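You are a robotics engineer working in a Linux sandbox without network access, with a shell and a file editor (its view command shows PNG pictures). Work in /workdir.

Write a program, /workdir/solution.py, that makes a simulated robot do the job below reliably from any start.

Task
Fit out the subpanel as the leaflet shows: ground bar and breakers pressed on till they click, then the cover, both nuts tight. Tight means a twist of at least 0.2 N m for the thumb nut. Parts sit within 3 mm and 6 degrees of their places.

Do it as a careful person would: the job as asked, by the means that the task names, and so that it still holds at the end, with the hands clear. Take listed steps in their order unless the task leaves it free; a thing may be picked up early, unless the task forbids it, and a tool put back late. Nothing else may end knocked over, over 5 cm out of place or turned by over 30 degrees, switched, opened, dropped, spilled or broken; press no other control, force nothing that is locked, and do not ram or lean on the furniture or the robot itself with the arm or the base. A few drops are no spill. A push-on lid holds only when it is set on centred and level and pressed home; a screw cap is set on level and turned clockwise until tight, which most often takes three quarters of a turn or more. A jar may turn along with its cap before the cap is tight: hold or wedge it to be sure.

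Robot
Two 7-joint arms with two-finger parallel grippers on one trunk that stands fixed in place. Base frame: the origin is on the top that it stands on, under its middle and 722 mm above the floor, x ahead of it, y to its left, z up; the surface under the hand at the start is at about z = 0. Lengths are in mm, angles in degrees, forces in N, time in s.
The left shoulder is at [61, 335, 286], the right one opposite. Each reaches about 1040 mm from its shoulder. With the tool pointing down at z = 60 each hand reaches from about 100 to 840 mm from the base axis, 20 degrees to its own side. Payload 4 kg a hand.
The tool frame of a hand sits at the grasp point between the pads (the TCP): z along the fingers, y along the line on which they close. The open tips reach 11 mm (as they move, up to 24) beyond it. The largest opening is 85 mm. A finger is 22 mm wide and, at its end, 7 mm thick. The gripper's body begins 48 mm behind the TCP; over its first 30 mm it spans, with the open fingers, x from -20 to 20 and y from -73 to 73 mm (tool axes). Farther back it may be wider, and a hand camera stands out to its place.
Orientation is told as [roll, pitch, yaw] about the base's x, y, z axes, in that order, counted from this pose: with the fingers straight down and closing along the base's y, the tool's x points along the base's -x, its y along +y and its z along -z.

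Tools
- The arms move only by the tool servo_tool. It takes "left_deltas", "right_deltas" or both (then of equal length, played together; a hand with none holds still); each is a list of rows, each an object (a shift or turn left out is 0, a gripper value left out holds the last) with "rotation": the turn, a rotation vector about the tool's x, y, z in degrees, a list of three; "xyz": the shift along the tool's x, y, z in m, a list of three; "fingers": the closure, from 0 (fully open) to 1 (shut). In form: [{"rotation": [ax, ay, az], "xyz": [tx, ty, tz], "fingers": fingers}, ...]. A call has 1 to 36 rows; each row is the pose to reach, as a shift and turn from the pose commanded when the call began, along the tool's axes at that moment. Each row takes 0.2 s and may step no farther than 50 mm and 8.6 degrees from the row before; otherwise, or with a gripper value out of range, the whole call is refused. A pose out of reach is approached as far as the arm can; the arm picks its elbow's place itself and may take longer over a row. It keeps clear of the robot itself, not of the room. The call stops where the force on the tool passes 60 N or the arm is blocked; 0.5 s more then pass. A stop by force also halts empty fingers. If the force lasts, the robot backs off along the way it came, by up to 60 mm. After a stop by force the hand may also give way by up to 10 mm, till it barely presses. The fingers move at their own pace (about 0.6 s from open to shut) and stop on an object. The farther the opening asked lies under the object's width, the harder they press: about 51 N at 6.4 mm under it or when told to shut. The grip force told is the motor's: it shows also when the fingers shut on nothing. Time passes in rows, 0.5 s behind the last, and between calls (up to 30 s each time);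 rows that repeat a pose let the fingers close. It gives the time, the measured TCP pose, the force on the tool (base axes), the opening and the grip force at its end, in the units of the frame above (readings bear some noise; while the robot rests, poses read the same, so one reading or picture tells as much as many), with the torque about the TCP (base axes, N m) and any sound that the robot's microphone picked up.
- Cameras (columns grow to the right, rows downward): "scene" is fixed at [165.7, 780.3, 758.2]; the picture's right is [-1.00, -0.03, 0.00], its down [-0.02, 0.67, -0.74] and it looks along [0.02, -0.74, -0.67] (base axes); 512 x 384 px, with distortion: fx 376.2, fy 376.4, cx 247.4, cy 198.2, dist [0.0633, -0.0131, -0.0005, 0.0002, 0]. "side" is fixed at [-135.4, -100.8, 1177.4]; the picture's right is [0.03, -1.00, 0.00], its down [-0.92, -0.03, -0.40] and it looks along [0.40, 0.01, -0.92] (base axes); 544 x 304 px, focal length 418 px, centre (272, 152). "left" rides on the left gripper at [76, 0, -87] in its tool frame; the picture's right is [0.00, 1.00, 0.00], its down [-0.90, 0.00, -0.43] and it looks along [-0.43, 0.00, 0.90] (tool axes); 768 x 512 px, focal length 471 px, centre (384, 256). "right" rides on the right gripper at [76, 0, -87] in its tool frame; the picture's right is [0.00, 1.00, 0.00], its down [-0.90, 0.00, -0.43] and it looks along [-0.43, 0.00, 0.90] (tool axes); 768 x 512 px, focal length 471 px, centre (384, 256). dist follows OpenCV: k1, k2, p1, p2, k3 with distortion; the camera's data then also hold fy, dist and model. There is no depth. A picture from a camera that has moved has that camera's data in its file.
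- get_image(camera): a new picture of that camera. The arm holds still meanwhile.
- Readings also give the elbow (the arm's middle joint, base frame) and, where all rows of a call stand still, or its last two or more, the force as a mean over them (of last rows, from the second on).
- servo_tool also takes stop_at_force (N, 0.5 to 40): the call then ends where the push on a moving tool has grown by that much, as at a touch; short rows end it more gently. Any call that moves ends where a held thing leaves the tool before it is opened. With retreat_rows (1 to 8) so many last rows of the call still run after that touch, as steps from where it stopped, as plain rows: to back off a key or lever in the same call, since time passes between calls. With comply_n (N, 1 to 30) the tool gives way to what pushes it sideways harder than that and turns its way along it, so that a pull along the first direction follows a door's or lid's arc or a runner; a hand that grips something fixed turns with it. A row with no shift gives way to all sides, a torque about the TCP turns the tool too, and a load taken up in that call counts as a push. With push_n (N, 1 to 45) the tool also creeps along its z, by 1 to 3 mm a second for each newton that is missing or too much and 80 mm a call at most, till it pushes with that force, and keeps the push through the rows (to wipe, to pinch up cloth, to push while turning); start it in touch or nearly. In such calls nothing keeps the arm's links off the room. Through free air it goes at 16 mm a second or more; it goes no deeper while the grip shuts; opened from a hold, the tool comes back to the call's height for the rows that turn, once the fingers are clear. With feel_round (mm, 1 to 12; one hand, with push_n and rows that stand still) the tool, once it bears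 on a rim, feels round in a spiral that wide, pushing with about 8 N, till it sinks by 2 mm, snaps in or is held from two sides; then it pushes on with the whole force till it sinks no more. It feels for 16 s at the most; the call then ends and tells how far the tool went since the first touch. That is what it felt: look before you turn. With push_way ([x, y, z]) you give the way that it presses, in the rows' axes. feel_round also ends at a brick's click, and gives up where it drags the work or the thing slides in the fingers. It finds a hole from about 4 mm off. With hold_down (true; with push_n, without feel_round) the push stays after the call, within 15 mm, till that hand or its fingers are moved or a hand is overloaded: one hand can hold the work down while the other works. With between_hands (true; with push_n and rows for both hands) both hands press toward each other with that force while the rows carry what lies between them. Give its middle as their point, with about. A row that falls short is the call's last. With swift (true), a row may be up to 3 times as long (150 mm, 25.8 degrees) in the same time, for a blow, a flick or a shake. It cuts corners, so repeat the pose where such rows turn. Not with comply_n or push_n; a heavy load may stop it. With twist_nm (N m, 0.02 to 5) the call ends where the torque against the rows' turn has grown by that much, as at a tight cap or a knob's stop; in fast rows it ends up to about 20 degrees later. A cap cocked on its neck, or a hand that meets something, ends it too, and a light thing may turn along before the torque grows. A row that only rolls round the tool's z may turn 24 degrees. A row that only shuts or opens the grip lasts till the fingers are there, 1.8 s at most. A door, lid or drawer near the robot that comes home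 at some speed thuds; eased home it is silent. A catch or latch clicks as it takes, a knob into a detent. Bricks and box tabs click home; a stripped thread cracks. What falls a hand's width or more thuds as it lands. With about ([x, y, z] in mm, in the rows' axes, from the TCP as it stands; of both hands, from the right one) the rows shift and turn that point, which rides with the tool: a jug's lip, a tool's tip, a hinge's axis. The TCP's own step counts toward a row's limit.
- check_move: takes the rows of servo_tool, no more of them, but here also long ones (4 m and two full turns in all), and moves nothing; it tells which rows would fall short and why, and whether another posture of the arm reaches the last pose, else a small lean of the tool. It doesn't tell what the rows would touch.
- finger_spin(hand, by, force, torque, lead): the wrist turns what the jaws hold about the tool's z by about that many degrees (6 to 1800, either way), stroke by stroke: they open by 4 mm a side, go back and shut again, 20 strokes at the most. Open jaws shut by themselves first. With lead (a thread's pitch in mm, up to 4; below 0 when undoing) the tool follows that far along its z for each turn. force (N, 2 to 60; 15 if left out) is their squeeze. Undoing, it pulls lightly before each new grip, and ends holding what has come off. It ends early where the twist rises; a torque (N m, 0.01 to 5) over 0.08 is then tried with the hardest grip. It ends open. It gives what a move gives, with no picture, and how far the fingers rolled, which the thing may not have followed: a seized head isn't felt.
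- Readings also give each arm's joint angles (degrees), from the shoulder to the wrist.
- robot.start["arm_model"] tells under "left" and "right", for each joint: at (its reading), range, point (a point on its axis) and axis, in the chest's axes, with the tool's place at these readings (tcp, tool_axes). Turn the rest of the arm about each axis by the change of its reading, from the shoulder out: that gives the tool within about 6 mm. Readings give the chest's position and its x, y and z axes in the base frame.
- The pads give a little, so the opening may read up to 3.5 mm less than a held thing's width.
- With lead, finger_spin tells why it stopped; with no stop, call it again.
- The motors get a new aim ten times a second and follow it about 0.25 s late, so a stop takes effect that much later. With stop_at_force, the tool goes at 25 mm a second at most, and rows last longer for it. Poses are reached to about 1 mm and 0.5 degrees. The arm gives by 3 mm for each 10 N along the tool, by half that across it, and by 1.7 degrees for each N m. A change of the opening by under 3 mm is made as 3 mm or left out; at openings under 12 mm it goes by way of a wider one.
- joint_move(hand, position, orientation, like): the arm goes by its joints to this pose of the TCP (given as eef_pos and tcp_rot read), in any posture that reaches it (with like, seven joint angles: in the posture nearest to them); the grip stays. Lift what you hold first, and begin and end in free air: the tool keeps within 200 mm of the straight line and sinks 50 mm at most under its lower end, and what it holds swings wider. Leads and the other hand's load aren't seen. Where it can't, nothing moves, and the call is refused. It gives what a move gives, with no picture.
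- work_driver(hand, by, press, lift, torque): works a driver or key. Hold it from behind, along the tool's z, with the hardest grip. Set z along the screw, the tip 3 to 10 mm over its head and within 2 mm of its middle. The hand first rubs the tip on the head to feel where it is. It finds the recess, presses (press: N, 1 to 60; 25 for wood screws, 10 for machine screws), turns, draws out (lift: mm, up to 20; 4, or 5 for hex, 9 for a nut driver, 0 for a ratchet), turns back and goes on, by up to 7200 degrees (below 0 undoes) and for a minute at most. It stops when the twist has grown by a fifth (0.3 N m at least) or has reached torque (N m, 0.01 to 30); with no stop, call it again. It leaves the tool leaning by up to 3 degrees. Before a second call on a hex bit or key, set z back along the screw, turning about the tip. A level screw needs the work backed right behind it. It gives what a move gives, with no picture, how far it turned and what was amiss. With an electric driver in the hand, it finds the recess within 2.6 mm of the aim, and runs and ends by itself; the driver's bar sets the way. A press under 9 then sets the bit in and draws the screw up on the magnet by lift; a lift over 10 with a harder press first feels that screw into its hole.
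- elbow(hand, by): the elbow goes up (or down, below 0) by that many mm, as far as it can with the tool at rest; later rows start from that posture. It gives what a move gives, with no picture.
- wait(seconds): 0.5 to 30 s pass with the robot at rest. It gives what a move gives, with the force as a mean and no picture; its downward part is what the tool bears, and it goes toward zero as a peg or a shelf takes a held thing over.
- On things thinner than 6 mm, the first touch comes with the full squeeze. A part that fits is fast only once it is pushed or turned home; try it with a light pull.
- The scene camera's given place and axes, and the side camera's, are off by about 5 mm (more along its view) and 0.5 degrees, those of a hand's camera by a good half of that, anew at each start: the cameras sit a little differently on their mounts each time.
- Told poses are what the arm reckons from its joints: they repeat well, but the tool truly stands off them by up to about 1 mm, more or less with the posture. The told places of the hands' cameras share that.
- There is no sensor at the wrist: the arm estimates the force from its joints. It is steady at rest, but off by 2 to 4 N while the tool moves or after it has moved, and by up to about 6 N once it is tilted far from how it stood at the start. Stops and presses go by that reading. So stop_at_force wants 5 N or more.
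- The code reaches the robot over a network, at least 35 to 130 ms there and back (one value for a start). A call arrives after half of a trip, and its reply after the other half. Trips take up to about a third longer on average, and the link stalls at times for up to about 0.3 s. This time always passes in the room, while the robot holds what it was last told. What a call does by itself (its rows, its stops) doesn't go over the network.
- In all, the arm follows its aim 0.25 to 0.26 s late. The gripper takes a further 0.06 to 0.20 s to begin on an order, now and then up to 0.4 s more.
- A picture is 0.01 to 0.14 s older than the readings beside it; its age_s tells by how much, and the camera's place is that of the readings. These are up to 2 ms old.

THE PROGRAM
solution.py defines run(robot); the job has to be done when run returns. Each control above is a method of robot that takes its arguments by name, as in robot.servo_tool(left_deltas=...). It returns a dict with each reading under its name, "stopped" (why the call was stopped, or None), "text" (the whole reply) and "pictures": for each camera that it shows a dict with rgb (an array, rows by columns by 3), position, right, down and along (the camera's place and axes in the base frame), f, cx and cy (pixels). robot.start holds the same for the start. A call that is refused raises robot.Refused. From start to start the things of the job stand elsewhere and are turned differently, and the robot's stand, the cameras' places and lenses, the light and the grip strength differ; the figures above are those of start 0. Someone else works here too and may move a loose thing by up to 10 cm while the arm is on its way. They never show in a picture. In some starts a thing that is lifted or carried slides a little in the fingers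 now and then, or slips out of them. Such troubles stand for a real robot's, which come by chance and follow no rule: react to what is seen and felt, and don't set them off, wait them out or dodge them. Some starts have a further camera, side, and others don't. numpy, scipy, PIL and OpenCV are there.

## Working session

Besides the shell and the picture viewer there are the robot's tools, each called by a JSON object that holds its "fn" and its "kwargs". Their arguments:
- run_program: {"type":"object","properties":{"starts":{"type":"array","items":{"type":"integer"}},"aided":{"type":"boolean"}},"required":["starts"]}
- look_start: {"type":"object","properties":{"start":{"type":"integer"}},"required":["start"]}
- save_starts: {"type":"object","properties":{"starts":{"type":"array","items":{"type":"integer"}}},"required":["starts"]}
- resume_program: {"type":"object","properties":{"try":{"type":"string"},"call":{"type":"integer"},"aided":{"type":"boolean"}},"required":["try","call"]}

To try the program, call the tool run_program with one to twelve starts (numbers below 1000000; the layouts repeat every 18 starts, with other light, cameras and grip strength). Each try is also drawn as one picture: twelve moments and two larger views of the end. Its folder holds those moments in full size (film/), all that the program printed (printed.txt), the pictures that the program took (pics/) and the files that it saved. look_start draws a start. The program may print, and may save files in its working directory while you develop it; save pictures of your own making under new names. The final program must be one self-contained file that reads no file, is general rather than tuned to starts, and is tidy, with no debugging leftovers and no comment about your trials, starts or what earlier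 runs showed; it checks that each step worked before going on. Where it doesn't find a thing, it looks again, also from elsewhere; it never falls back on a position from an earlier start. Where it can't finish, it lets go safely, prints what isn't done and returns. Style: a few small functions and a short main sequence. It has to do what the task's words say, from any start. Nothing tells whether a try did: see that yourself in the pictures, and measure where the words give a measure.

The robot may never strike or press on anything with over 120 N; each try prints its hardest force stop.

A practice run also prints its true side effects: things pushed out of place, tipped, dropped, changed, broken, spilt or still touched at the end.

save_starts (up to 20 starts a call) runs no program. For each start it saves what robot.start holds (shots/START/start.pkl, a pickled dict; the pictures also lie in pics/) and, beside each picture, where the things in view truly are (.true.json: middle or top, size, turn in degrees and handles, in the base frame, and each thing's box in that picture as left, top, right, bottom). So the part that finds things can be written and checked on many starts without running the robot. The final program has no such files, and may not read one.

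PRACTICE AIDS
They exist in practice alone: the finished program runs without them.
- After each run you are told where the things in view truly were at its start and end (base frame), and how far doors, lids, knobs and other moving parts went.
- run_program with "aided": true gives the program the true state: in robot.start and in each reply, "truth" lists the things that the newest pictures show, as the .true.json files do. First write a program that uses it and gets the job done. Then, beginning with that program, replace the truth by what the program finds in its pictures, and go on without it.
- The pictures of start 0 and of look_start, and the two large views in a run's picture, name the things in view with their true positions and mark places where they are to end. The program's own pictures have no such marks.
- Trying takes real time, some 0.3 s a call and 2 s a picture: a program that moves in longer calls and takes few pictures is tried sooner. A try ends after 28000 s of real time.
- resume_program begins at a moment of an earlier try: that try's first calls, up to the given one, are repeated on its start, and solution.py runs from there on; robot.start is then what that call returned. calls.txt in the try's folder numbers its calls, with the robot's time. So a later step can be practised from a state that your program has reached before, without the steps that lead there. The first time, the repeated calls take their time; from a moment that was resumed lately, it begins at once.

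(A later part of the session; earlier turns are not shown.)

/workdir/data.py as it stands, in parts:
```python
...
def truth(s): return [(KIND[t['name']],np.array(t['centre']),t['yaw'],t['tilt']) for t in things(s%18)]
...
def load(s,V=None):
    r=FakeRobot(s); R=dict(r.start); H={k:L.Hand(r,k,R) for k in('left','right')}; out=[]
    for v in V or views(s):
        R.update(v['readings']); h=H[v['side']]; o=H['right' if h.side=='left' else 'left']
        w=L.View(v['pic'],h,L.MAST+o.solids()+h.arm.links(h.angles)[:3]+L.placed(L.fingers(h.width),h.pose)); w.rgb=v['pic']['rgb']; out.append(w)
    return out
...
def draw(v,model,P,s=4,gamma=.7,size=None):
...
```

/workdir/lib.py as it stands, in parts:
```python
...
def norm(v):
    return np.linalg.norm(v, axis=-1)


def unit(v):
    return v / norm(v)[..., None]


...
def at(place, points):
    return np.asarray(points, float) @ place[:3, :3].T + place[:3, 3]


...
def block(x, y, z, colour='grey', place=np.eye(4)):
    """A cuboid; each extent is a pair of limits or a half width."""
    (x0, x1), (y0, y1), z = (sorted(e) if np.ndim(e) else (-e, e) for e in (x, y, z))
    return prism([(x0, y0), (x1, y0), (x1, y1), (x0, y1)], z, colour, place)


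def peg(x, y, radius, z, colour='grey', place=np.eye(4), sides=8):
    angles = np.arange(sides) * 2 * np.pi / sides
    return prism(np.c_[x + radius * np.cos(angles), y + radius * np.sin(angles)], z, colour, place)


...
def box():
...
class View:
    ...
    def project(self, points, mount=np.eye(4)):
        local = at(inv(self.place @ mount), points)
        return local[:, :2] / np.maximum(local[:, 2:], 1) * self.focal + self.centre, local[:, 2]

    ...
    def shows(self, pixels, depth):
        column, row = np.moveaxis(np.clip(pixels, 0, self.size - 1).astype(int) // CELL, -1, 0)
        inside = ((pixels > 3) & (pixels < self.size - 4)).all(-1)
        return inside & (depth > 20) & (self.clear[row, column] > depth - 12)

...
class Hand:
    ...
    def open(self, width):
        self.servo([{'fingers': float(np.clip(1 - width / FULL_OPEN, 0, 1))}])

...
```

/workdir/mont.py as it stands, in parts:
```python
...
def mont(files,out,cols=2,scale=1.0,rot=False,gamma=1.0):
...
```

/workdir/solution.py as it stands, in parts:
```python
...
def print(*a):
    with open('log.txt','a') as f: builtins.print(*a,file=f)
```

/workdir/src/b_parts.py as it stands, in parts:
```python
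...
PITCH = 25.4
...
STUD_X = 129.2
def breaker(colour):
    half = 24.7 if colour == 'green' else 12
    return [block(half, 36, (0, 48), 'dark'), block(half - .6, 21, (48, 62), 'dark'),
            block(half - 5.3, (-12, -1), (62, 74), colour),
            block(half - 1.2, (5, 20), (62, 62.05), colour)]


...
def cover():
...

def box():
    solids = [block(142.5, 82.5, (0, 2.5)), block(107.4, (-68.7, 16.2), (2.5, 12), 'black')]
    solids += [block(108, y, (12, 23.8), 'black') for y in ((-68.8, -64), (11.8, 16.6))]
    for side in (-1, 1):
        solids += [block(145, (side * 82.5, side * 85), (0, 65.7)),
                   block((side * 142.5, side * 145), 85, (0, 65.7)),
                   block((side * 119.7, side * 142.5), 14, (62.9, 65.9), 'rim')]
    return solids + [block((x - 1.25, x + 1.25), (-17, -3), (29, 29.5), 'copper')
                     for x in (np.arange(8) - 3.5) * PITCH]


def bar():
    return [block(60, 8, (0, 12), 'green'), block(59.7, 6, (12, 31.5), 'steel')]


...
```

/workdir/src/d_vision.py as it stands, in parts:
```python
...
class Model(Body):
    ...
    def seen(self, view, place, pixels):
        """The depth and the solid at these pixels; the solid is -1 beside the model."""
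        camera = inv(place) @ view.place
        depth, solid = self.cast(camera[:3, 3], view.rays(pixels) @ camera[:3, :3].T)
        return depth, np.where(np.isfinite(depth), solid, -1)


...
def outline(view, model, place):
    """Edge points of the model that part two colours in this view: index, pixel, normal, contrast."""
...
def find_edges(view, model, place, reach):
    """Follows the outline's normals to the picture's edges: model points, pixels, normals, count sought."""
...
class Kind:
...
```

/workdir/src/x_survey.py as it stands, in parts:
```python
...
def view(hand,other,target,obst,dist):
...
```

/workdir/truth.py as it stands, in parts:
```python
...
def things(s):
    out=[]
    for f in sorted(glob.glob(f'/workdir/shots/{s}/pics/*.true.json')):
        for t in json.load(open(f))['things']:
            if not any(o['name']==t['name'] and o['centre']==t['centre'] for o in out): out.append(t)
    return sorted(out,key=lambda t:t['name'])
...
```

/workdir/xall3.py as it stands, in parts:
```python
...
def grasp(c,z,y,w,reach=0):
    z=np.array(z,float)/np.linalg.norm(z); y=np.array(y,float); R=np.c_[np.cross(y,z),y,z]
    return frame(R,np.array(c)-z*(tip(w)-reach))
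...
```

```bash
cd /workdir; cat src/d_vision.py data.py t2.py t3.py t4.py mk.sh
```

```text
# ---------------------------------------------------------------- seeing

# Log brightness against the bench nearby, log red/green and log green/blue.
SHADES = {'wood': (0, .16, .29), 'dark': (-.8, .02, .05), 'grey': (0, .01, .05),
          'red': (-.4, .85, .14), 'green': (-.35, -.57, .48), 'blue': (-.25, -.35, -.41),
          'paper': (.35, .06, .12), 'steel': (.3, .01, .05), 'hole': (-1.4, .05, .08),
          'black': (-1.1, .02, .05), 'copper': (-.1, .45, .45), 'rim': (.25, .01, .05)}
WOOD, BLACK, DARK, GREY, RED, GREEN, BLUE = range(7)
# How well a pixel with each label suits a surface of each colour.
SUITS = {'wood': (1, .3, .3, .4, .4, .4, .4), 'dark': (0, 1, 1, .4, .3, .3, .3),
         'black': (0, 1, .6, .2, .6, .6, .6), 'grey': (0, .2, .8, 1, 0, 0, 0),
         'paper': (0, .5, .6, 1, .3, .3, .3), 'steel': (0, .2, .4, 1, 0, 0, 0),
         'red': (0, 0, 0, .3, 1, 0, 0), 'green': (0, 0, 0, .3, 0, 1, 0), 'blue': (0, 0, 0, .3, 0, 0, 1)}
CELL = 8


def shades_of(rgb):
    """The picture in the terms of SHADES, levelled on the wood in it."""
    log = np.log(cv2.GaussianBlur(rgb.astype(np.float32), (0, 0), .7) + 12)
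    shades = np.dstack([log.mean(2), -np.diff(log)])
    coarse = cv2.resize(shades, None, fx=1 / CELL, fy=1 / CELL, interpolation=cv2.INTER_AREA)
    wood = (norm(coarse[..., 1:] - SHADES['wood'][1:]) < .11) & (coarse[..., 0] > 4.2)
    typical = np.median(coarse[wood], 0) if wood.mean() > .03 else np.add(SHADES['wood'], (4.85, 0, 0))
    excess, share = (cv2.GaussianBlur(layer.astype(np.float32), (0, 0), 7)
                     for layer in (wood * (coarse[..., 0] - typical[0]), wood))
    shades[..., 0] -= cv2.resize(excess / (share + .03), rgb.shape[1::-1])
    return (shades - typical + SHADES['wood']).astype(np.float32)


def labels_of(shades):
    bright, redness, warmth = cv2.split(shades)
    woody = redness + warmth > .29
    return np.select([redness - .5 * warmth > .38, warmth - 1.5 * redness > .6, redness + warmth < -.3,
                      bright < -.85, bright < np.where(woody, -.7, -.4), woody],
                     [RED, GREEN, BLUE, BLACK, DARK, WOOD], GREY).astype(np.uint8)


class Model(Body):
    """A body with what it takes to match it in pictures."""

    def __init__(self, solids):
        super().__init__(solids)
        self.colours = np.array([colour for _, colour in solids] + ['wood'])
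        self.shades = np.array([SHADES[colour] for colour in self.colours])
        self.corners = np.vstack([rings.reshape(-1, 3) for rings, _ in solids])
        self.low, self.high = self.corners.min(0), self.corners.max(0)
        self.middle = (self.low + self.high) / 2
        self.points, self.directions = edge_points(solids, lambda length: 1 + length ** .5 / 2.5)

    def seen(self, view, place, pixels):
        """The depth and the solid at these pixels; the solid is -1 beside the model."""
        camera = inv(place) @ view.place
        depth, solid = self.cast(camera[:3, 3], view.rays(pixels) @ camera[:3, :3].T)
        return depth, np.where(np.isfinite(depth), solid, -1)


class View:
    """A picture of a hand camera, and how deep it is clear of the solids in the way."""

    def __init__(self, picture, hand, in_the_way):
        self.hand = hand
        self.told = frame(squared(np.c_[picture['right'], picture['down'], picture['along']]),
                          picture['position'])
        self.focal, self.centre = picture['f'], np.array([picture['cx'], picture['cy']]) - .5
        self.shades = shades_of(picture['rgb'])
        self.labels = labels_of(self.shades)
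        self.size = np.array(self.labels.shape[::-1])
        self.clear = np.full(self.size[::-1] // CELL, 1e4, np.float32)
        self.clear = self.behind(in_the_way).clear

    @property
    def place(self):
        return self.told @ self.hand.mount

    def rays(self, pixels):
        return np.c_[(pixels - self.centre) / self.focal, np.ones(len(pixels))]

    def project(self, points, mount=np.eye(4)):
        local = at(inv(self.place @ mount), points)
        return local[:, :2] / np.maximum(local[:, 2:], 1) * self.focal + self.centre, local[:, 2]

    def at_height(self, pixels, height):
        rays, origin = self.rays(pixels) @ self.place[:3, :3].T, self.place[:3, 3]
        return origin + rays * (height - origin[2]) / np.minimum(rays[:, 2:], -1e-3)

    def behind(self, solids):
        """The same view with more solids in the way."""
        cells = np.indices(self.clear.shape)[::-1].reshape(2, -1).T
        rays = self.rays((cells + .5) * CELL) @ self.place[:3, :3].T
        depth = Body(solids).cast(self.place[:3, 3], rays)[0].reshape(self.clear.shape)
        view = copy(self)
        view.clear = np.minimum(self.clear, cv2.erode(depth.astype(np.float32), np.ones((3, 3))))
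        return view

    def shows(self, pixels, depth):
        column, row = np.moveaxis(np.clip(pixels, 0, self.size - 1).astype(int) // CELL, -1, 0)
        inside = ((pixels > 3) & (pixels < self.size - 4)).all(-1)
        return inside & (depth > 20) & (self.clear[row, column] > depth - 12)

    def label_at(self, pixels):
        column, row = np.moveaxis(np.clip(pixels + .5, 0, self.size - 1).astype(int), -1, 0)
        return self.labels[row, column]

    def blobs(self, labels, least, most):
        """Middles of the patches with these labels whose area on the bench lies between the limits."""
        mask = cv2.morphologyEx(np.isin(self.labels, labels).astype(np.uint8), cv2.MORPH_OPEN, np.ones((3, 3)))
        _, _, stats, middles = cv2.connectedComponentsWithStats(mask)
        depth = self.project(self.at_height(middles[1:], 10))[1]
        area = stats[1:, cv2.CC_STAT_AREA] * (depth / self.focal) ** 2
        return middles[1:][(area > least) & (area < most) & (depth < 1100) & self.shows(middles[1:], depth - 50)]


def overlap(view, model, place, play=0):
    """How well the model's colours suit the picture, and the place, shifted by up to `play` cells."""
    corners, depth = view.project(at(place, model.corners))
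    low, high = corners.min(0), corners.max(0)
    cell = np.sqrt(np.prod(high - low)) / 22
    if depth.min() < 30 or not 0.5 < cell < 60:
        return 0, place
    grid = np.stack(np.meshgrid(*map(np.arange, low - 1.5 * cell, high + 2 * cell, [cell] * 2)), 2)
    hit, solid = model.seen(view, place, grid.reshape(-1, 2))
    near = cv2.dilate((solid >= 0).reshape(grid.shape[:2]).astype(np.uint8), np.ones((4, 4))).ravel() > 0
    shifts = np.array(list(product(range(-play, play + 1), repeat=2))) * cell
    pixels = grid.reshape(-1, 2)[near] + shifts[:, None]
    shown = view.shows(pixels, np.minimum(hit[near], depth.mean()))
    labels, colours = view.label_at(pixels), model.colours[solid[near]]
    scores = []
    for colour in set(colours) & set(SUITS):
        chosen = colours == colour
        suited = np.array(SUITS[colour])[labels[:, chosen]]
        scores.append(np.where(shown[:, chosen], suited, .6).mean(1))
    scores = np.mean(scores, 0)
    middle = at(place, [model.middle])
    shift = view.at_height(view.project(middle)[0] + shifts[scores.argmax()], middle[0, 2]) - middle
    return scores.max(), pose(*shift[0]) @ place


def outline(view, model, place):
    """Edge points of the model that part two colours in this view: index, pixel, normal, contrast."""
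    pixels, depth = view.project(at(place, model.points))
    along = view.project(at(place, model.points + model.directions))[0] - pixels
    normals = unit(along[:, ::-1] * [-1, 1] + 1e-9)
    (front, first), (back, second) = (model.seen(view, place, pixels + side * normals) for side in (-1, 1))
    contrast = (model.shades[second] - model.shades[first]) * [1, 2, 2]
    index = np.flatnonzero(contrast.any(1) & (np.abs(np.minimum(front, back) - depth) < 3 + depth / 150))
    shown = view.shows(pixels[index], depth[index])
    index = index[shown]
    return index, pixels[index], normals[index], contrast[index], shown.mean() if len(shown) else 0


def find_edges(view, model, place, reach):
    """Follows the outline's normals to the picture's edges: model points, pixels, normals, count sought."""
    index, pixels, normals, contrast, _ = outline(view, model, place)
    if not len(index):
        return model.points[index], pixels, normals, 0
    offsets = np.arange(-reach - 1.5, reach + 1.6, .5)
    lines = (pixels[:, None] + offsets[:, None] * normals[:, None]).astype(np.float32)
    profile = cv2.remap(view.shades, lines, None, cv2.INTER_LINEAR, borderMode=cv2.BORDER_REPLICATE)
    profile = (profile * [1, 2, 2] * unit(contrast)[:, None]).sum(2)
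    rise, offsets = profile[:, 4:] - profile[:, :-4], offsets[2:-2]
    best = (rise * np.exp(-.5 * (offsets / reach) ** 2))[:, 1:-1].argmax(1) + 1
    before, peak, after = (rise[np.arange(len(best)), best + i] for i in (-1, 0, 1))
    found = offsets[best] + .25 * (before - after) / np.minimum(before - 2 * peak + after, -1e-6)
    good = (peak > .04 + .1 * norm(contrast)) & (peak >= np.maximum(before, after))
    return model.points[index[good]], (pixels + found[:, None] * normals)[good], normals[good], len(index)


def fit(views, model, place, spread, pivot=None, reaches=(6, 4, 2), mount_spread=0):
    """Moves the model onto the pictures' edges; `spread` is the doubt in each of the pivot's six ways.

    Returns its place, the share of its outline that was met and a correction of the camera's mount.
    """
    pivot = pose(*at(place, model.middle)) if pivot is None else pivot
    scale = np.r_[spread, np.broadcast_to(mount_spread, 6)].astype(float)
    free = np.flatnonzero(scale)

    def frames(values):
        step = np.zeros(12)
        step[free] = values * scale[free]
        return pivot @ screw(step[:6]) @ inv(pivot) @ place, screw(step[6:])

    def misses(values):
        moved, mount = frames(values)
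        return np.concatenate([((view.project(at(moved, points), mount)[0] - pixels) * normals).sum(1)
                               for view, (points, pixels, normals, _) in zip(views, edges)] + [values])

    values = np.zeros(len(free))
    for reach in reaches:
        moved, mount = frames(values)
        edges = [find_edges(view, model, view.place @ inv(view.place @ mount) @ moved, reach) for view in views]
        values = least_squares(misses, values, loss='cauchy', f_scale=reach / 3, max_nfev=8).x
    met = (np.abs(misses(values)[:-len(free)]) < 1.2).sum() / (sum(edge[3] for edge in edges) + 5)
    return frames(values)[0], met, frames(values)[1]


class Kind:
    """A sort of thing: its model, the ways it rests, and the patch of colour that gives it away."""

    def __init__(self, name, solids, rests, labels, areas, anchor, yaws=24, spread=(8, 8, 0, 0, 0, 10)):
        self.name, self.model = name, Model(solids)
        self.labels, self.areas, self.anchor, self.spread = labels, areas, anchor, spread
        self.yaws = np.arange(yaws) * 360 / yaws
        self.rests = [self.lowered(pose(pitch=pitch, roll=roll) @ pose(*-self.model.middle))
                      for pitch, roll in rests]

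    def lowered(self, place):
        return pose(z=-at(place, self.model.corners)[:, 2].min()) @ place

    def match(self, view, guess):
        """A guess refined in the view, and how well it matches there, from 0 to 1."""
        place, met, _ = fit([view], self.model, guess, self.spread)
        return place, met * overlap(view, self.model, place)[0]

    def find_at(self, view, pixel):
        """The place that best explains a patch of this kind's colour, and how well."""
        guesses = []
        for rest, yaw in product(self.rests, self.yaws):
            place = pose(yaw=yaw) @ rest
            anchor = at(place, self.anchor)
            place = pose(*view.at_height(pixel[None], anchor[2])[0] - anchor) @ place
            guesses.append(overlap(view, self.model, place, play=2))
        guesses.sort(key=lambda guess: -guess[0])
        matches = [self.match(view, place) for score, place in guesses[:4] if score > .72]
        return max(matches, key=lambda match: match[1], default=(None, 0))


BREAKERS = {colour: Kind(name, breaker(colour), [(0, 0), (90, 0), (-90, 0), (0, 90), (0, -90)],
                         [label], (40, 2200), (0, -6.5, 68))
            for colour, label, name in (('green', GREEN, '40 A breaker'), ('red', RED, '20 A breaker'),
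                                        ('blue', BLUE, '15 A breaker'))}
BAR = Kind('ground bar', bar(), [(0, 0), (90, 0), (-90, 0), (0, 96), (0, -96), (0, 180)],
           [GREEN], (100, 4500), (0, 0, 6))
NUT = Kind('thumb nut', nut(), [(0, 0), (0, 180)], [BLACK, DARK], (350, 1400), (0, 0, 10), yaws=1)
COVER = Kind('cover', cover(), [(0, 0)], [GREEN], (200, 1500), (-76, 36.5, 8), 72, (8, 8, 8, 4, 4, 4))
BOX = Kind('box', box(), [(0, 0)], [BLACK], (7000, 35000), (0, -26, 15), 60)

import pickle,glob,numpy as np,re,json
from truth import things
def views(s,pat=None):
    return [pickle.load(open(f,'rb')) for f in sorted(glob.glob(pat or f'/workdir/runs/0{"09" if s<9 else "10"}_start{s}/view*.pkl'))]
KIND={'forty amp breaker':'green','twenty amp breaker':'red','fifteen amp breaker':'blue','ground bar':'bar','thumb nut':'nut','panel cover':'cover','subpanel leaflet':'leaflet','batten rest':'rest'}
def truth(s): return [(KIND[t['name']],np.array(t['centre']),t['yaw'],t['tilt']) for t in things(s%18)]
import lib as L
class FakeRobot:
    def __init__(s,st): s.start=pickle.load(open(f'/workdir/shots/{st%18}/start.pkl','rb'))
def load(s,V=None):
    r=FakeRobot(s); R=dict(r.start); H={k:L.Hand(r,k,R) for k in('left','right')}; out=[]
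    for v in V or views(s):
        R.update(v['readings']); h=H[v['side']]; o=H['right' if h.side=='left' else 'left']
        w=L.View(v['pic'],h,L.MAST+o.solids()+h.arm.links(h.angles)[:3]+L.placed(L.fingers(h.width),h.pose)); w.rgb=v['pic']['rgb']; out.append(w)
    return out
PAL=np.array([(110,180,220),(0,0,0),(90,90,90),(200,200,200),(0,0,255),(0,200,0),(255,0,0)],np.uint8)
def labimg(v):
    import cv2
    im=PAL[v.labels].copy(); m=cv2.resize(np.isfinite(v.clear).astype(np.uint8),(768,512),interpolation=cv2.INTER_NEAREST)>0; im[m]=im[m]//2+np.array([100,0,100],np.uint8); return im
def draw(v,model,P,s=4,gamma=.7,size=None):
    import cv2
    im=cv2.resize(v.rgb[...,::-1],None,fx=s,fy=s,interpolation=cv2.INTER_CUBIC); im=(255*(im/255.)**gamma).astype(np.uint8)
    idx,uv,n,_,_=L.outline(v,model,P); pts,px,nn,_=L.find_edges(v,model,P,2)
    for p in uv: cv2.circle(im,tuple(np.round((p+.5)*s-.5).astype(int)),2,(255,0,255),-1)
    for p in px: cv2.circle(im,tuple(np.round((p+.5)*s-.5).astype(int)),1,(0,255,255),-1)
    c=v.project(L.at(P,model.corners))[0]; lo=np.clip(c.min(0)-8,0,[700,450])*s; hi=(c.max(0)+8)*s
    im=im[int(lo[1]):int(hi[1]),int(lo[0]):int(hi[0])]
    if size: f=size/max(im.shape[:2]); im=cv2.resize(im,None,fx=f,fy=f,interpolation=cv2.INTER_AREA)
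    return im
import os; os.environ['OMP_NUM_THREADS']=os.environ['OPENBLAS_NUM_THREADS']='1'
from data import *
from lib import *
import time,sys
K=dict(BREAKERS,bar=BAR,nut=NUT,cover=COVER,box=BOX); out=[]
for s in map(int,sys.argv[2:]):
    T=truth(s); t0=time.time()
    for vi,v in enumerate(load(s)):
        for n,k in K.items():
            for px in v.blobs(k.labels,*k.areas):
                P,q=k.find_at(v,px)
                if P is None: continue
                c=at(P,k.model.middle); d=min([(norm(c[:2]-t[1][:2]),c[2]-t[1][2]) for t in T if t[0]==n],default=(0,0))
                out.append((s,vi,n,c,d,q,overlap(v,k.model,P)[0],outline(v,k.model,P)[4],P))
    print(s,time.time()-t0,flush=True)
pickle.dump(out,open(sys.argv[1],'wb'))
import pickle,numpy as np
O=pickle.load(open('/tmp/a.pkl','rb'))+pickle.load(open('/tmp/b.pkl','rb'))
for n in 'green red blue bar nut cover'.split():
    A=[o for o in O if o[2]==n]; good=[o for o in A if o[4][0]<14 and abs(o[4][1])<(14 if n=='cover' else 4)]; bad=[o for o in A if not any(o is g for g in good)]
    print(n,len(good),'q',np.percentile([o[5] for o in good],[0,5,25,50]).round(2),'err',np.percentile([o[4][0] for o in good],[50,90,100]).round(1),'bad',len(bad),[(o[0],o[1],round(o[5],2),round(o[6],2),round(o[7],2),int(o[4][0])) for o in sorted(bad,key=lambda o:-o[5])[:5]])
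for o in O:
    if o[2]=='box' and o[5]>.3: print(o[0],o[1],o[3].round(),np.degrees(np.arctan2(o[8][1,0],o[8][0,0])).round(1),*np.round(o[5:8],2),end=' | ')
from data import *
from lib import *
from mont import mont
K=dict(BREAKERS,bar=BAR,nut=NUT,cover=COVER,box=BOX)
O=pickle.load(open('/tmp/a.pkl','rb')); V={s:load(s) for s in(0,8)}
ims=[draw(V[o[0]][o[1]],K[o[2]].model,o[8],size=440) for o in O if o[2] in('red','green','bar') and o[0]==0][:6]+[draw(V[o[0]][o[1]],K[o[2]].model,o[8],2,size=440) for o in O if o[2]=='box' and o[5]>.2][:2]
mont(ims,'v/m.png',4)
print([(o[0],o[1],o[3].round().tolist(),*np.round(o[5:8],2).tolist()) for o in O if o[2] in('box','cover')])
v=V[0][7]; b=v.blobs([GREEN],10,5000); print(b)
P=pose(303,-480,12,26); print(overlap(v,COVER.model,P,2)[0],COVER.match(v,P)[1])
cat src/[a-h]_*.py > lib.py
```

```bash
cd /workdir; cat truth.py mont.py mock0.py; python3 truth.py 2>/dev/null | head -60; ls shots shots/0 shots/0/pics; python3 - <<'E'
import pickle
s=pickle.load(open('shots/0/start.pkl','rb'))
print(s.keys()); print({k:{a:(b if a!='rgb' else b.shape) for a,b in v.items()} for k,v in s['pictures'].items()})
E
```

```text
import json,glob
def things(s):
    out=[]
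    for f in sorted(glob.glob(f'/workdir/shots/{s}/pics/*.true.json')):
        for t in json.load(open(f))['things']:
            if not any(o['name']==t['name'] and o['centre']==t['centre'] for o in out): out.append(t)
    return sorted(out,key=lambda t:t['name'])
if __name__=='__main__':
    import sys
    for s in sys.argv[1:]:
        print('--',s)
        for t in things(s): print(' ',t['name'],[int(x) for x in t['centre']],[int(x) for x in t['size']],'yaw',int(t['yaw']),'tilt',t['tilt'],{k:v for k,v in t.items() if k not in('name','centre','size','yaw','tilt','box','foot_top_z')} or '')
import cv2,numpy as np,sys
def mont(files,out,cols=2,scale=1.0,rot=False,gamma=1.0):
    ims=[]
    for f in files:
        im=cv2.imread(f) if isinstance(f,str) else f
        if rot: im=im[::-1,::-1]
        if scale!=1: im=cv2.resize(im,None,fx=scale,fy=scale,interpolation=cv2.INTER_AREA if scale<1 else cv2.INTER_CUBIC)
        if gamma!=1: im=(255*(im/255.)**gamma).astype(np.uint8)
        ims.append(im)
    h=max(i.shape[0] for i in ims); w=max(i.shape[1] for i in ims)
    ims=[cv2.copyMakeBorder(i,0,h-i.shape[0],0,w-i.shape[1],cv2.BORDER_CONSTANT) for i in ims]
    while len(ims)%cols: ims.append(np.zeros_like(ims[0]))
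    cv2.imwrite(out,np.vstack([np.hstack(ims[j:j+cols]) for j in range(0,len(ims),cols)]))
if __name__=='__main__':
    import argparse
    a=argparse.ArgumentParser(); a.add_argument('files',nargs='+'); a.add_argument('-c',type=int,default=2); a.add_argument('-s',type=float,default=1); a.add_argument('-r',action='store_true'); a.add_argument('-g',type=float,default=1); a.add_argument('-o',default='/workdir/v/m.png')
    a=a.parse_args(); mont(a.files,a.o,a.c,a.s,a.r,a.g)
import pickle,time,numpy as np,sys,os
import solution as S
class Robot:
    class Refused(Exception): pass
    def __init__(s,st):
        s.start=pickle.load(open(f'/workdir/shots/{st}/start.pkl','rb')); s.R={k:v for k,v in s.start.items() if k!='pictures'}
    def joint_move(s,hand,position,orientation,like):
        s.R.update({hand+'_eef_pos':position,hand+'_tcp_rot':orientation,hand+'_joint angles':like}); return s.R
    def servo_tool(s,**k): return s.R
    def get_image(s,camera): return dict(pictures={camera:None})
os.chdir('/tmp'); t=time.time(); S.run(Robot(int(sys.argv[1]))); print(time.time()-t)
shots:
0
1
10
1000
1001
11
12
13
14
15
16
17
18
19
2
20
26
3
33
35
36
4
5
54
6
7
8
9

shots/0:
pics
start.pkl

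shots/0/pics:
000_left.json
000_left.png
000_left.true.json
000_right.json
000_right.png
000_right.true.json
000_scene.json
000_scene.png
000_scene.true.json
000_side.json
000_side.png
000_side.true.json
dict_keys(['stopped', 'text', 'time_s', 'left_eef_pos', 'left_tcp_rot', 'left_contact_force', 'left_torque', 'left_width', 'left_grip_force', 'left_joint angles', 'left_elbow', 'right_eef_pos', 'right_tcp_rot', 'right_contact_force', 'right_torque', 'right_width', 'right_grip_force', 'right_joint angles', 'right_elbow', 'chest position', 'chest axes', 'pictures', 'arm_model'])
{'scene': {'position': array([165.7, 780.3, 758.2]), 'right': array([-0.9995, -0.0319,  0.    ]), 'down': array([-0.0213,  0.668 , -0.7439]), 'along': array([ 0.0237, -0.7435, -0.6683]), 'f': 376.2, 'cx': 247.4, 'cy': 198.2, 'fy': 376.4, 'dist': array([ 0.0633, -0.0131, -0.0005,  0.0002,  0.    ]), 'model': 'radial', 'age_s': 0.091, 'rgb': (384, 512, 3)}, 'right': {'position': array([ 394.2, -272.3,  434.1]), 'right': array([-5.e-04,  1.e+00,  4.e-04]), 'down': array([9.023e-01, 3.000e-04, 4.312e-01]), 'along': array([ 4.312e-01,  6.000e-04, -9.023e-01]), 'f': 471.4, 'cx': 384.0, 'cy': 256.0, 'age_s': 0.069, 'rgb': (512, 768, 3)}, 'left': {'position': array([355.2, 157.2, 449.9]), 'right': array([ 2.e-04,  1.e+00, -8.e-04]), 'down': array([9.028e-01, 2.000e-04, 4.301e-01]), 'along': array([ 4.301e-01, -7.000e-04, -9.028e-01]), 'f': 471.4, 'cx': 384.0, 'cy': 256.0, 'age_s': 0.073, 'rgb': (512, 768, 3)}, 'side': {'position': array([-135.4, -100.8, 1177.4]), 'right': array([ 0.0319, -0.9995,  0.    ]), 'down': array([-0.9163, -0.0293, -0.3994]), 'along': array([ 0.3992,  0.0127, -0.9168]), 'f': 417.6, 'cx': 272.0, 'cy': 152.0, 'age_s': 0.072, 'rgb': (304, 544, 3)}}
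```

View /workdir/start0/pics/000_scene.png

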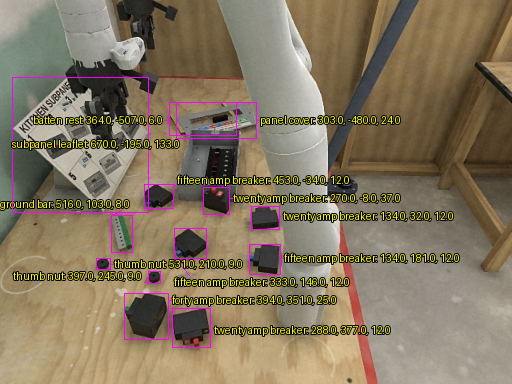

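View /workdir/start0/pics/000_side.png

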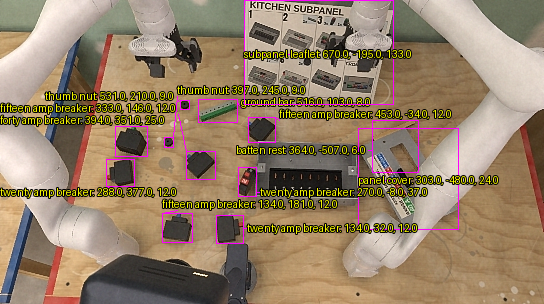

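```bash
cd /workdir; python3 - <<'E'
from data import *
for s in range(18):
    T=truth(s); print(s,' '.join(f"{n[:3]}({c[0]:.0f},{c[1]:.0f},{c[2]:.0f}"+(f" y{y:.0f} t{t:.0f}" if n in('cover','leaflet','rest','bar','nut') and (n!='nut' or t>5) else '')+')' for n,c,y,t in T))
E
```

```text
0 res(364,-507,6 y-63 t0) blu(453,-34,12) blu(134,181,12) blu(333,146,12) gre(394,351,25) bar(516,103,8 y116 t96) cov(303,-480,24 y26 t0) lea(670,-195,133 y-94 t0) nut(531,210,9) nut(397,245,9) red(270,-8,37) red(134,32,12) red(288,377,12)
1 blu(133,-16,12) blu(331,179,12) blu(477,180,12) gre(145,196,25) bar(400,313,8 y-176 t96) cov(217,-579,20 y138 t3) lea(546,-290,133 y-80 t0) nut(562,-33,9) nut(429,-29,9) red(241,304,12) red(360,67,12) red(231,27,12)
2 res(334,-449,6 y-96 t0) blu(22,109,12) blu(387,168,12) blu(19,217,12) gre(496,195,25) bar(426,-118,8 y-32 t96) cov(323,-477,20 y-75 t3) lea(617,-196,133 y-85 t0) nut(116,105,9) nut(450,67,9) red(286,340,12) red(429,355,12) red(383,7,12)
3 res(327,-542,6 y-65 t0) blu(470,-148,12) blu(391,87,12) blu(240,158,12) gre(342,-53,25) bar(241,17,8 y77 t96) cov(318,-605,21 y111 t4) lea(669,-320,133 y-95 t0) nut(213,-102,9) nut(462,-26,9) red(596,36,12) red(70,108,12) red(91,-94,12)
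4 blu(260,275,12) blu(602,193,12) blu(284,445,12) gre(474,452,25) bar(120,205,8 y-124 t96) cov(363,-372,22 y3 t2) lea(660,-93,133 y-86 t0) nut(276,172,9) nut(374,125,9) red(470,113,12) red(449,-98,12) red(483,319,12)
5 res(374,-449,6 y-78 t0) blu(184,61,12) blu(313,62,12) blu(363,301,12) gre(157,207,25) bar(575,246,8 y158 t96) cov(314,-499,23 y-176 t2) lea(647,-232,133 y-91 t0) nut(191,340,9) nut(291,161,9) red(524,130,12) red(381,181,12) red(454,2,12)
6 res(369,-195,6 y-81 t0) blu(153,557,12) blu(110,217,12) blu(584,408,12) gre(410,658,25) bar(462,125,8 y43 t96) cov(321,-248,21 y-78 t3) lea(646,62,133 y-90 t0) nut(165,296,9) nut(343,310,9) red(264,644,12) red(105,441,12) red(406,392,12)
7 blu(382,352,12) blu(477,182,12) blu(501,106,12) gre(355,469,25) bar(99,179,8 y126 t96) cov(265,-302,23 y106 t4) lea(677,-50,133 y-89 t0) nut(275,538,9) nut(366,234,9) red(528,290,12) red(260,181,37) red(219,408,12)
8 blu(575,152,12) blu(112,202,12) blu(368,340,12) gre(183,-45,25) bar(253,99,8 y159 t96) cov(881,-68,19 y3 t3) lea(651,336,133 y-4 t0) nut(98,10,9) nut(80,-117,9) red(118,-202,12) red(406,-226,12) red(375,65,12)
9 blu(218,219,12) blu(486,77,12) blu(382,184,12) gre(211,356,25) bar(163,72,8 y-50 t96) cov(297,-412,24 y-159 t8) lea(678,-39,133 y-91 t0) nut(326,292,9) nut(298,150,9) red(333,407,12) red(477,-195,12) red(515,177,12)
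10 res(502,-457,6 y-53 t0) blu(134,-15,12) blu(106,208,12) blu(-81,-115,12) gre(-36,166,25) bar(318,64,8 y-31 t96) cov(486,-492,24 y-95 t4) lea(650,10,133 y-47 t0) nut(267,1,9) nut(130,-166,9) red(305,202,12) red(181,114,12) red(428,-64,12)
11 res(338,-577,6 y-94 t0) blu(159,71,12) blu(452,-319,12) blu(536,109,12) gre(261,68,25) bar(459,-115,8 y-55 t96) cov(268,-649,21 y-54 t3) lea(665,-306,133 y-94 t0) nut(133,-90,9) nut(486,-4,9) red(148,201,12) red(369,27,12) red(450,231,12)
12 res(285,-416,6 y-87 t0) blu(472,81,12) blu(263,85,37) blu(172,357,12) gre(346,332,25) bar(519,295,8 y-136 t96) cov(283,-515,22 y-28 t4) lea(660,-117,133 y-95 t0) nut(348,421,9) nut(227,262,9) red(150,170,12) red(169,-128,37) red(324,151,12)
13 blu(97,147,12) blu(386,204,12) blu(431,388,12) gre(288,469,25) bar(565,191,8 y-148 t96) cov(320,-398,24 y38 t0) lea(655,-124,133 y-78 t0) nut(416,55,9) nut(282,205,9) red(237,353,12) red(202,104,37) red(456,-75,12)
14 blu(280,59,12) blu(432,-29,12) blu(237,186,12) gre(422,-279,25) bar(428,82,8 y180 t96) cov(882,-202,24 y-82 t1) lea(680,298,133 y-7 t0) nut(445,-190,9) nut(357,-147,9) red(288,-277,12) red(684,102,12) red(126,-68,12)
15 res(241,-59,6 y-75 t0) blu(451,401,12) blu(412,487,12) blu(448,652,12) gre(177,693,25) bar(568,468,8 y35 t96) cov(247,-28,24 y-173 t0) lea(644,125,133 y-82 t0) nut(66,497,9) nut(115,558,9) red(257,451,12) red(445,211,12) red(284,563,12)
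16 blu(477,455,12) blu(359,352,12) blu(441,236,12) gre(542,356,25) bar(192,433,8 y-107 t96) cov(344,-420,21 y-38 t4) lea(658,32,133 y-84 t0) nut(364,479,9) nut(350,246,9) red(146,223,12) red(434,159,12) red(460,-31,12)
17 blu(327,81,12) blu(148,72,12) blu(447,63,12) gre(140,-94,25) bar(229,208,8 y-84 t96) cov(927,-162,24 y-56 t2) lea(685,290,133 y-5 t0) nut(311,6,9) nut(360,-74,9) red(312,-252,12) red(336,215,12) red(503,-204,12)
```

```bash
cd /workdir
./mk.sh 2>/dev/null || sh mk.sh; cat > t5.py <<'E'
from data import *
from lib import *
from mont import mont
ims=[]
for s in (0,8,15):
    T=truth(s); V=load(s)
    for n in ('cover','leaflet'):
        c=[t[1] for t in T if t[0]==n][0]
        sc=[(norm(v.project(c[None])[0][0]-v.centre)+1e4*(not v.shows(*v.project(c[None]))[0])) for v in V]; v=V[np.argmin(sc)]
        print(s,n,np.round(sorted(sc)[:3]))
        ims+=[v.rgb[...,::-1].copy(),PAL[v.labels]]
mont(ims,'v/m.png',4,.55)
E
python3 t5.py
```

```text
0 cover [   78.   222. 10333.]
0 leaflet [   65. 10354. 10423.]
8 cover [  141.   199. 10522.]
8 leaflet [  182.   379. 10465.]
15 cover [125. 169. 222.]
15 leaflet [   28. 10290. 10384.]
```

View /workdir/v/m.png

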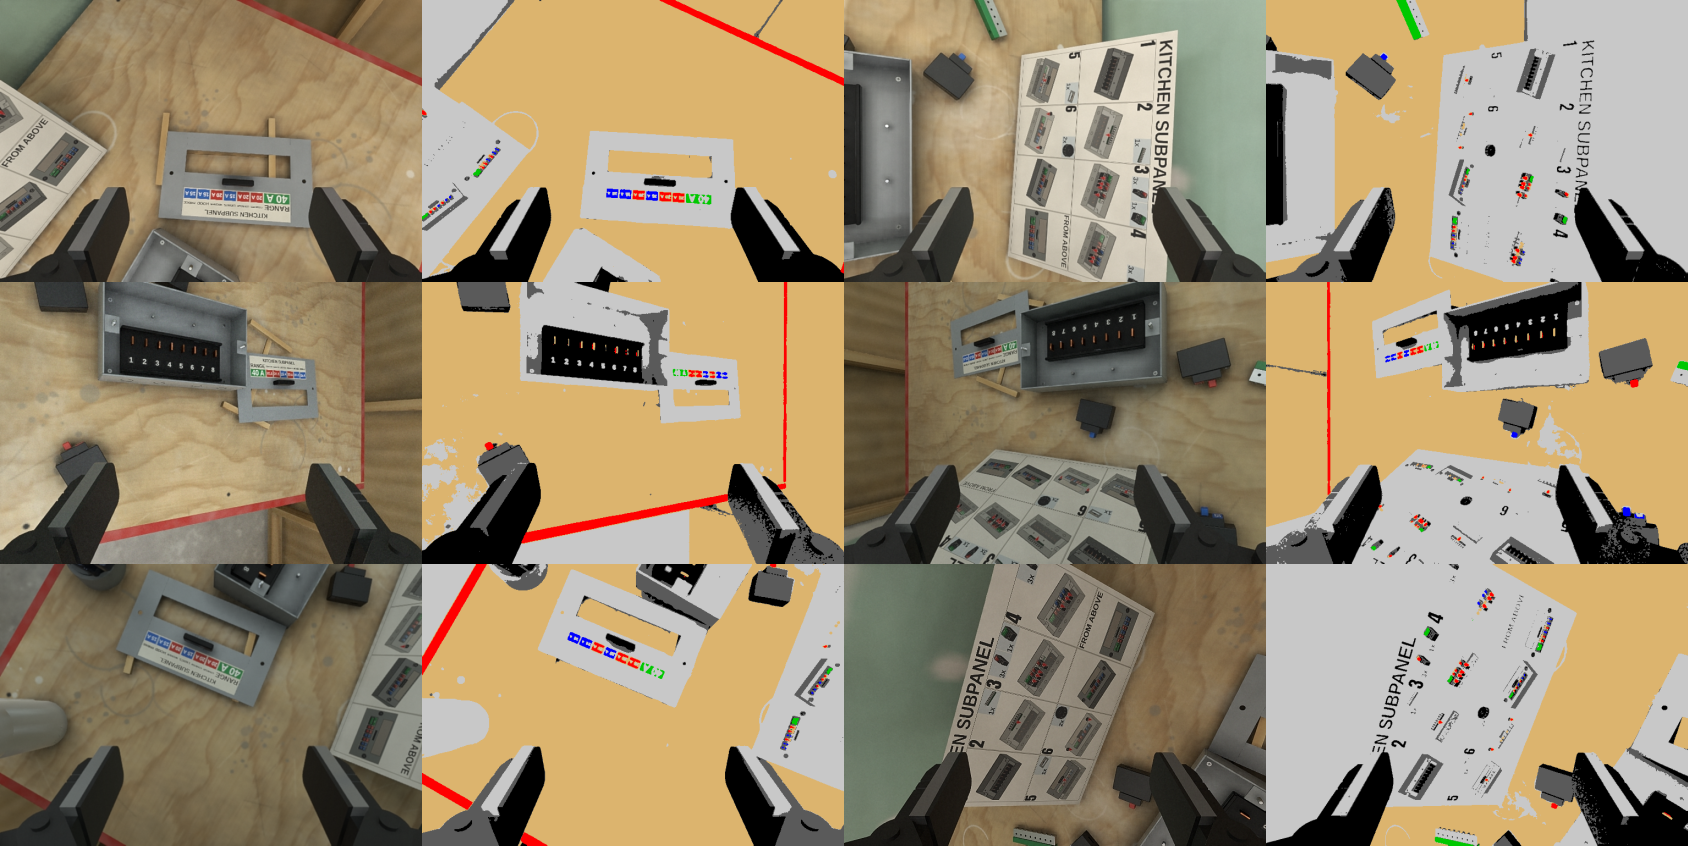

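```bash
cd /workdir; python3 - <<'E'
import re
p='src/d_vision.py'; s=open(p).read()
old=s[s.index("def outline("):s.index("def find_edges(")]
new='''def outline(view, model, place):
    """Edge points that cleanly part two colours here: index, pixel, normal, contrast, share in sight."""
    pixels, depth = view.project(at(place, model.points))
    along = view.project(at(place, model.points + model.directions))[0] - pixels
    normals = unit(along[:, ::-1] * [-1, 1] + 1e-9)
    depths, solids = zip(*(model.seen(view, place, pixels + side * normals) for side in (-.4, .4, -2, 2)))
    shades = model.shades[np.array(solids)] * [1, 2, 2]
    contrast, wider = shades[1] - shades[0], shades[3] - shades[2]
    index = np.flatnonzero((norm(wider - contrast) < .5 * norm(contrast)) & (norm(along) * depth > .3 * view.focal)
                           & (np.abs(np.minimum(*depths[:2]) - depth) < 2 + depth / 200))
    shown = view.shows(pixels[index], depth[index])
    index = index[shown]
    return index, pixels[index], normals[index], contrast[index], shown.sum() / max(len(shown), 1)


'''
s=s.replace(old,new)
s=s.replace('''        mask = cv2.morphologyEx(np.isin(self.labels, labels).astype(np.uint8), cv2.MORPH_OPEN, np.ones((3, 3)))
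''','''        mask = cv2.morphologyEx(np.isin(self.labels, labels).astype(np.uint8), cv2.MORPH_CLOSE, np.ones((7, 7)))
        mask = cv2.morphologyEx(mask, cv2.MORPH_OPEN, np.ones((3, 3)))
''')
s=s.replace("COVER = Kind('cover', cover(), [(0, 0)], [GREEN], (200, 1500), (-76, 36.5, 8), 72, (8, 8, 8, 4, 4, 4))","COVER = Kind('cover', cover(), [(0, 0)], [GREEN, RED, BLUE], (1500, 6000), (0, 36.5, -10), 72, (8, 8, 8, 4, 4, 4))")
s=s.replace("if score > .72]","if score > .66]")
s=s.replace("'red': (0, 0, 0, .3, 1, 0, 0), 'green': (0, 0, 0, .3, 0, 1, 0), 'blue': (0, 0, 0, .3, 0, 0, 1)}","'red': (0, 0, 0, .3, 1, 0, 0), 'green': (0, 0, 0, .3, 0, 1, 0), 'blue': (0, 0, 0, .3, 0, 0, 1)}")
open(p,'w').write(s)
p='src/b_parts.py'; s=open(p).read()
s=s.replace('''    half = 24.7 if colour == 'green' else 12
''','''    half, toggle = (24.7, 19.9) if colour == 'green' else (12, 6.3)
''').replace("block(half - 5.3, (-12, -1)","block(toggle, (-12, -1)")
old=s[s.index("def box()"):s.index("def bar()")]
new='''def box():
    solids = [block(142.5, 82.5, (0, 2.5)), block(107.4, (-68.7, 16.2), (2.5, 12), 'black')]
    solids += [block(108, y, (12, 23.8), 'black') for y in ((-68.8, -64), (11.8, 16.6))]
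    for side, (z, colour) in product((-1, 1), (((0, 65.6), 'grey'), ((65.6, 65.7), 'rim'))):
        solids += [block(145, (side * 82.5, side * 85), z, colour),
                   block((side * 142.5, side * 145), 85, z, colour)]
    for side in (-1, 1):
        solids += [block((side * 119.7, side * 142.5), 14, (62.9, 65.9), 'rim'),
                   peg(side * STUD_X, 0, 3, (66, 82), 'rim')]
    return solids + [block((x - 1.25, x + 1.25), (-17, -3), (29, 29.5), 'copper')
                     for x in (np.arange(8) - 3.5) * PITCH]


'''
s=s.replace(old,new)
open(p,'w').write(s)
E
sh mk.sh; (python3 t2.py /tmp/a.pkl 0 1 2 3 4 5 6 7 8 >/dev/null &  python3 t2.py /tmp/b.pkl 9 10 11 12 13 14 15 16 17; wait); sed -i 's/^for o in O:$/for o in []:/' t3.py; python3 t3.py
```

```text
9 28.940308094024658
10 20.444412231445312
11 18.994582653045654
12 18.986156463623047
13 18.510461568832397
14 25.14410090446472
15 35.89886403083801
16 25.74747109413147
17 24.799513339996338
green 48 q [0.26 0.31 0.4  0.47] err [ 3.7  7.5 11. ] bad 81 [(13, 0, np.float64(0.33), np.float64(0.87), np.float64(1.0), 10), (10, 1, np.float64(0.27), np.float64(0.68), np.float64(0.6), 363), (14, 4, np.float64(0.25), np.float64(0.7), np.float64(0.61), 388), (8, 1, np.float64(0.24), np.float64(0.63), np.float64(0.18), 200), (0, 0, np.float64(0.21), np.float64(0.73), np.float64(0.66), 265)]
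red 153 q [0.16 0.31 0.41 0.5 ] err [ 3.8  7.  11.2] bad 116 [(3, 9, np.float64(0.36), np.float64(0.84), np.float64(0.86), 3), (14, 6, np.float64(0.35), np.float64(0.65), np.float64(0.25), 460), (14, 0, np.float64(0.32), np.float64(0.79), np.float64(0.7), 27), (13, 0, np.float64(0.28), np.float64(0.78), np.float64(1.0), 20), (9, 5, np.float64(0.28), np.float64(0.62), np.float64(0.36), 294)]
blue 150 q [0.15 0.3  0.42 0.49] err [ 3.8  7.4 12.9] bad 69 [(1, 7, np.float64(0.39), np.float64(0.72), np.float64(0.19), 508), (14, 6, np.float64(0.29), np.float64(0.65), np.float64(1.0), 479), (16, 8, np.float64(0.27), np.float64(0.64), np.float64(0.18), 662), (0, 8, np.float64(0.26), np.float64(0.68), np.float64(0.71), 374), (4, 7, np.float64(0.25), np.float64(0.67), np.float64(0.41), 522)]
bar 59 q [0.22 0.34 0.5  0.57] err [ 4.4  7.  13.3] bad 27 [(7, 7, np.float64(0.33), np.float64(0.66), np.float64(1.0), 578), (11, 1, np.float64(0.32), np.float64(0.69), np.float64(0.38), 47), (6, 5, np.float64(0.31), np.float64(0.7), np.float64(1.0), 319), (13, 7, np.float64(0.27), np.float64(0.67), np.float64(1.0), 685), (10, 6, np.float64(0.24), np.float64(0.72), np.float64(0.56), 22)]
nut 110 q [0.46 0.62 0.69 0.73] err [ 4.1  7.  10. ] bad 69 [(7, 5, np.float64(0.46), np.float64(0.7), np.float64(0.88), 436), (9, 5, np.float64(0.45), np.float64(0.67), np.float64(0.6), 448), (7, 6, np.float64(0.45), np.float64(0.66), np.float64(1.0), 423), (3, 6, np.float64(0.43), np.float64(0.66), np.float64(1.0), 398), (0, 6, np.float64(0.43), np.float64(0.68), np.float64(0.66), 715)]
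cover 37 q [0.45 0.47 0.55 0.63] err [3.9 5.5 8.1] bad 1 [(13, 8, np.float64(0.28), np.float64(0.64), np.float64(0.57), 17)]
```

```bash
cd /workdir; cat > t4.py <<'E'
from data import *
from lib import *
from mont import mont
K=dict(BREAKERS,bar=BAR,nut=NUT,cover=COVER,box=BOX)
O=pickle.load(open('/tmp/a.pkl','rb')); V={s:load(s) for s in(0,1,3)}
A=[o for o in O if o[2] in('red','green','blue') and o[0] in V and o[4][0]<14]; A.sort(key=lambda o:o[5])
A=[A[int(i)] for i in np.linspace(0,len(A)-1,8)]
print([np.round(o[5:8],2).tolist() for o in A])
ims=[draw(V[o[0]][o[1]],K[o[2]].model,o[8],size=440) for o in A]
mont(ims,'v/m.png',4)
E
python3 t4.py
```

```text
[[0.17, 0.72, 0.66], [0.38, 0.85, 1.0], [0.45, 0.89, 0.8], [0.49, 0.85, 1.0], [0.53, 0.8, 1.0], [0.58, 0.84, 1.0], [0.67, 0.9, 1.0], [0.81, 0.93, 1.0]]
```

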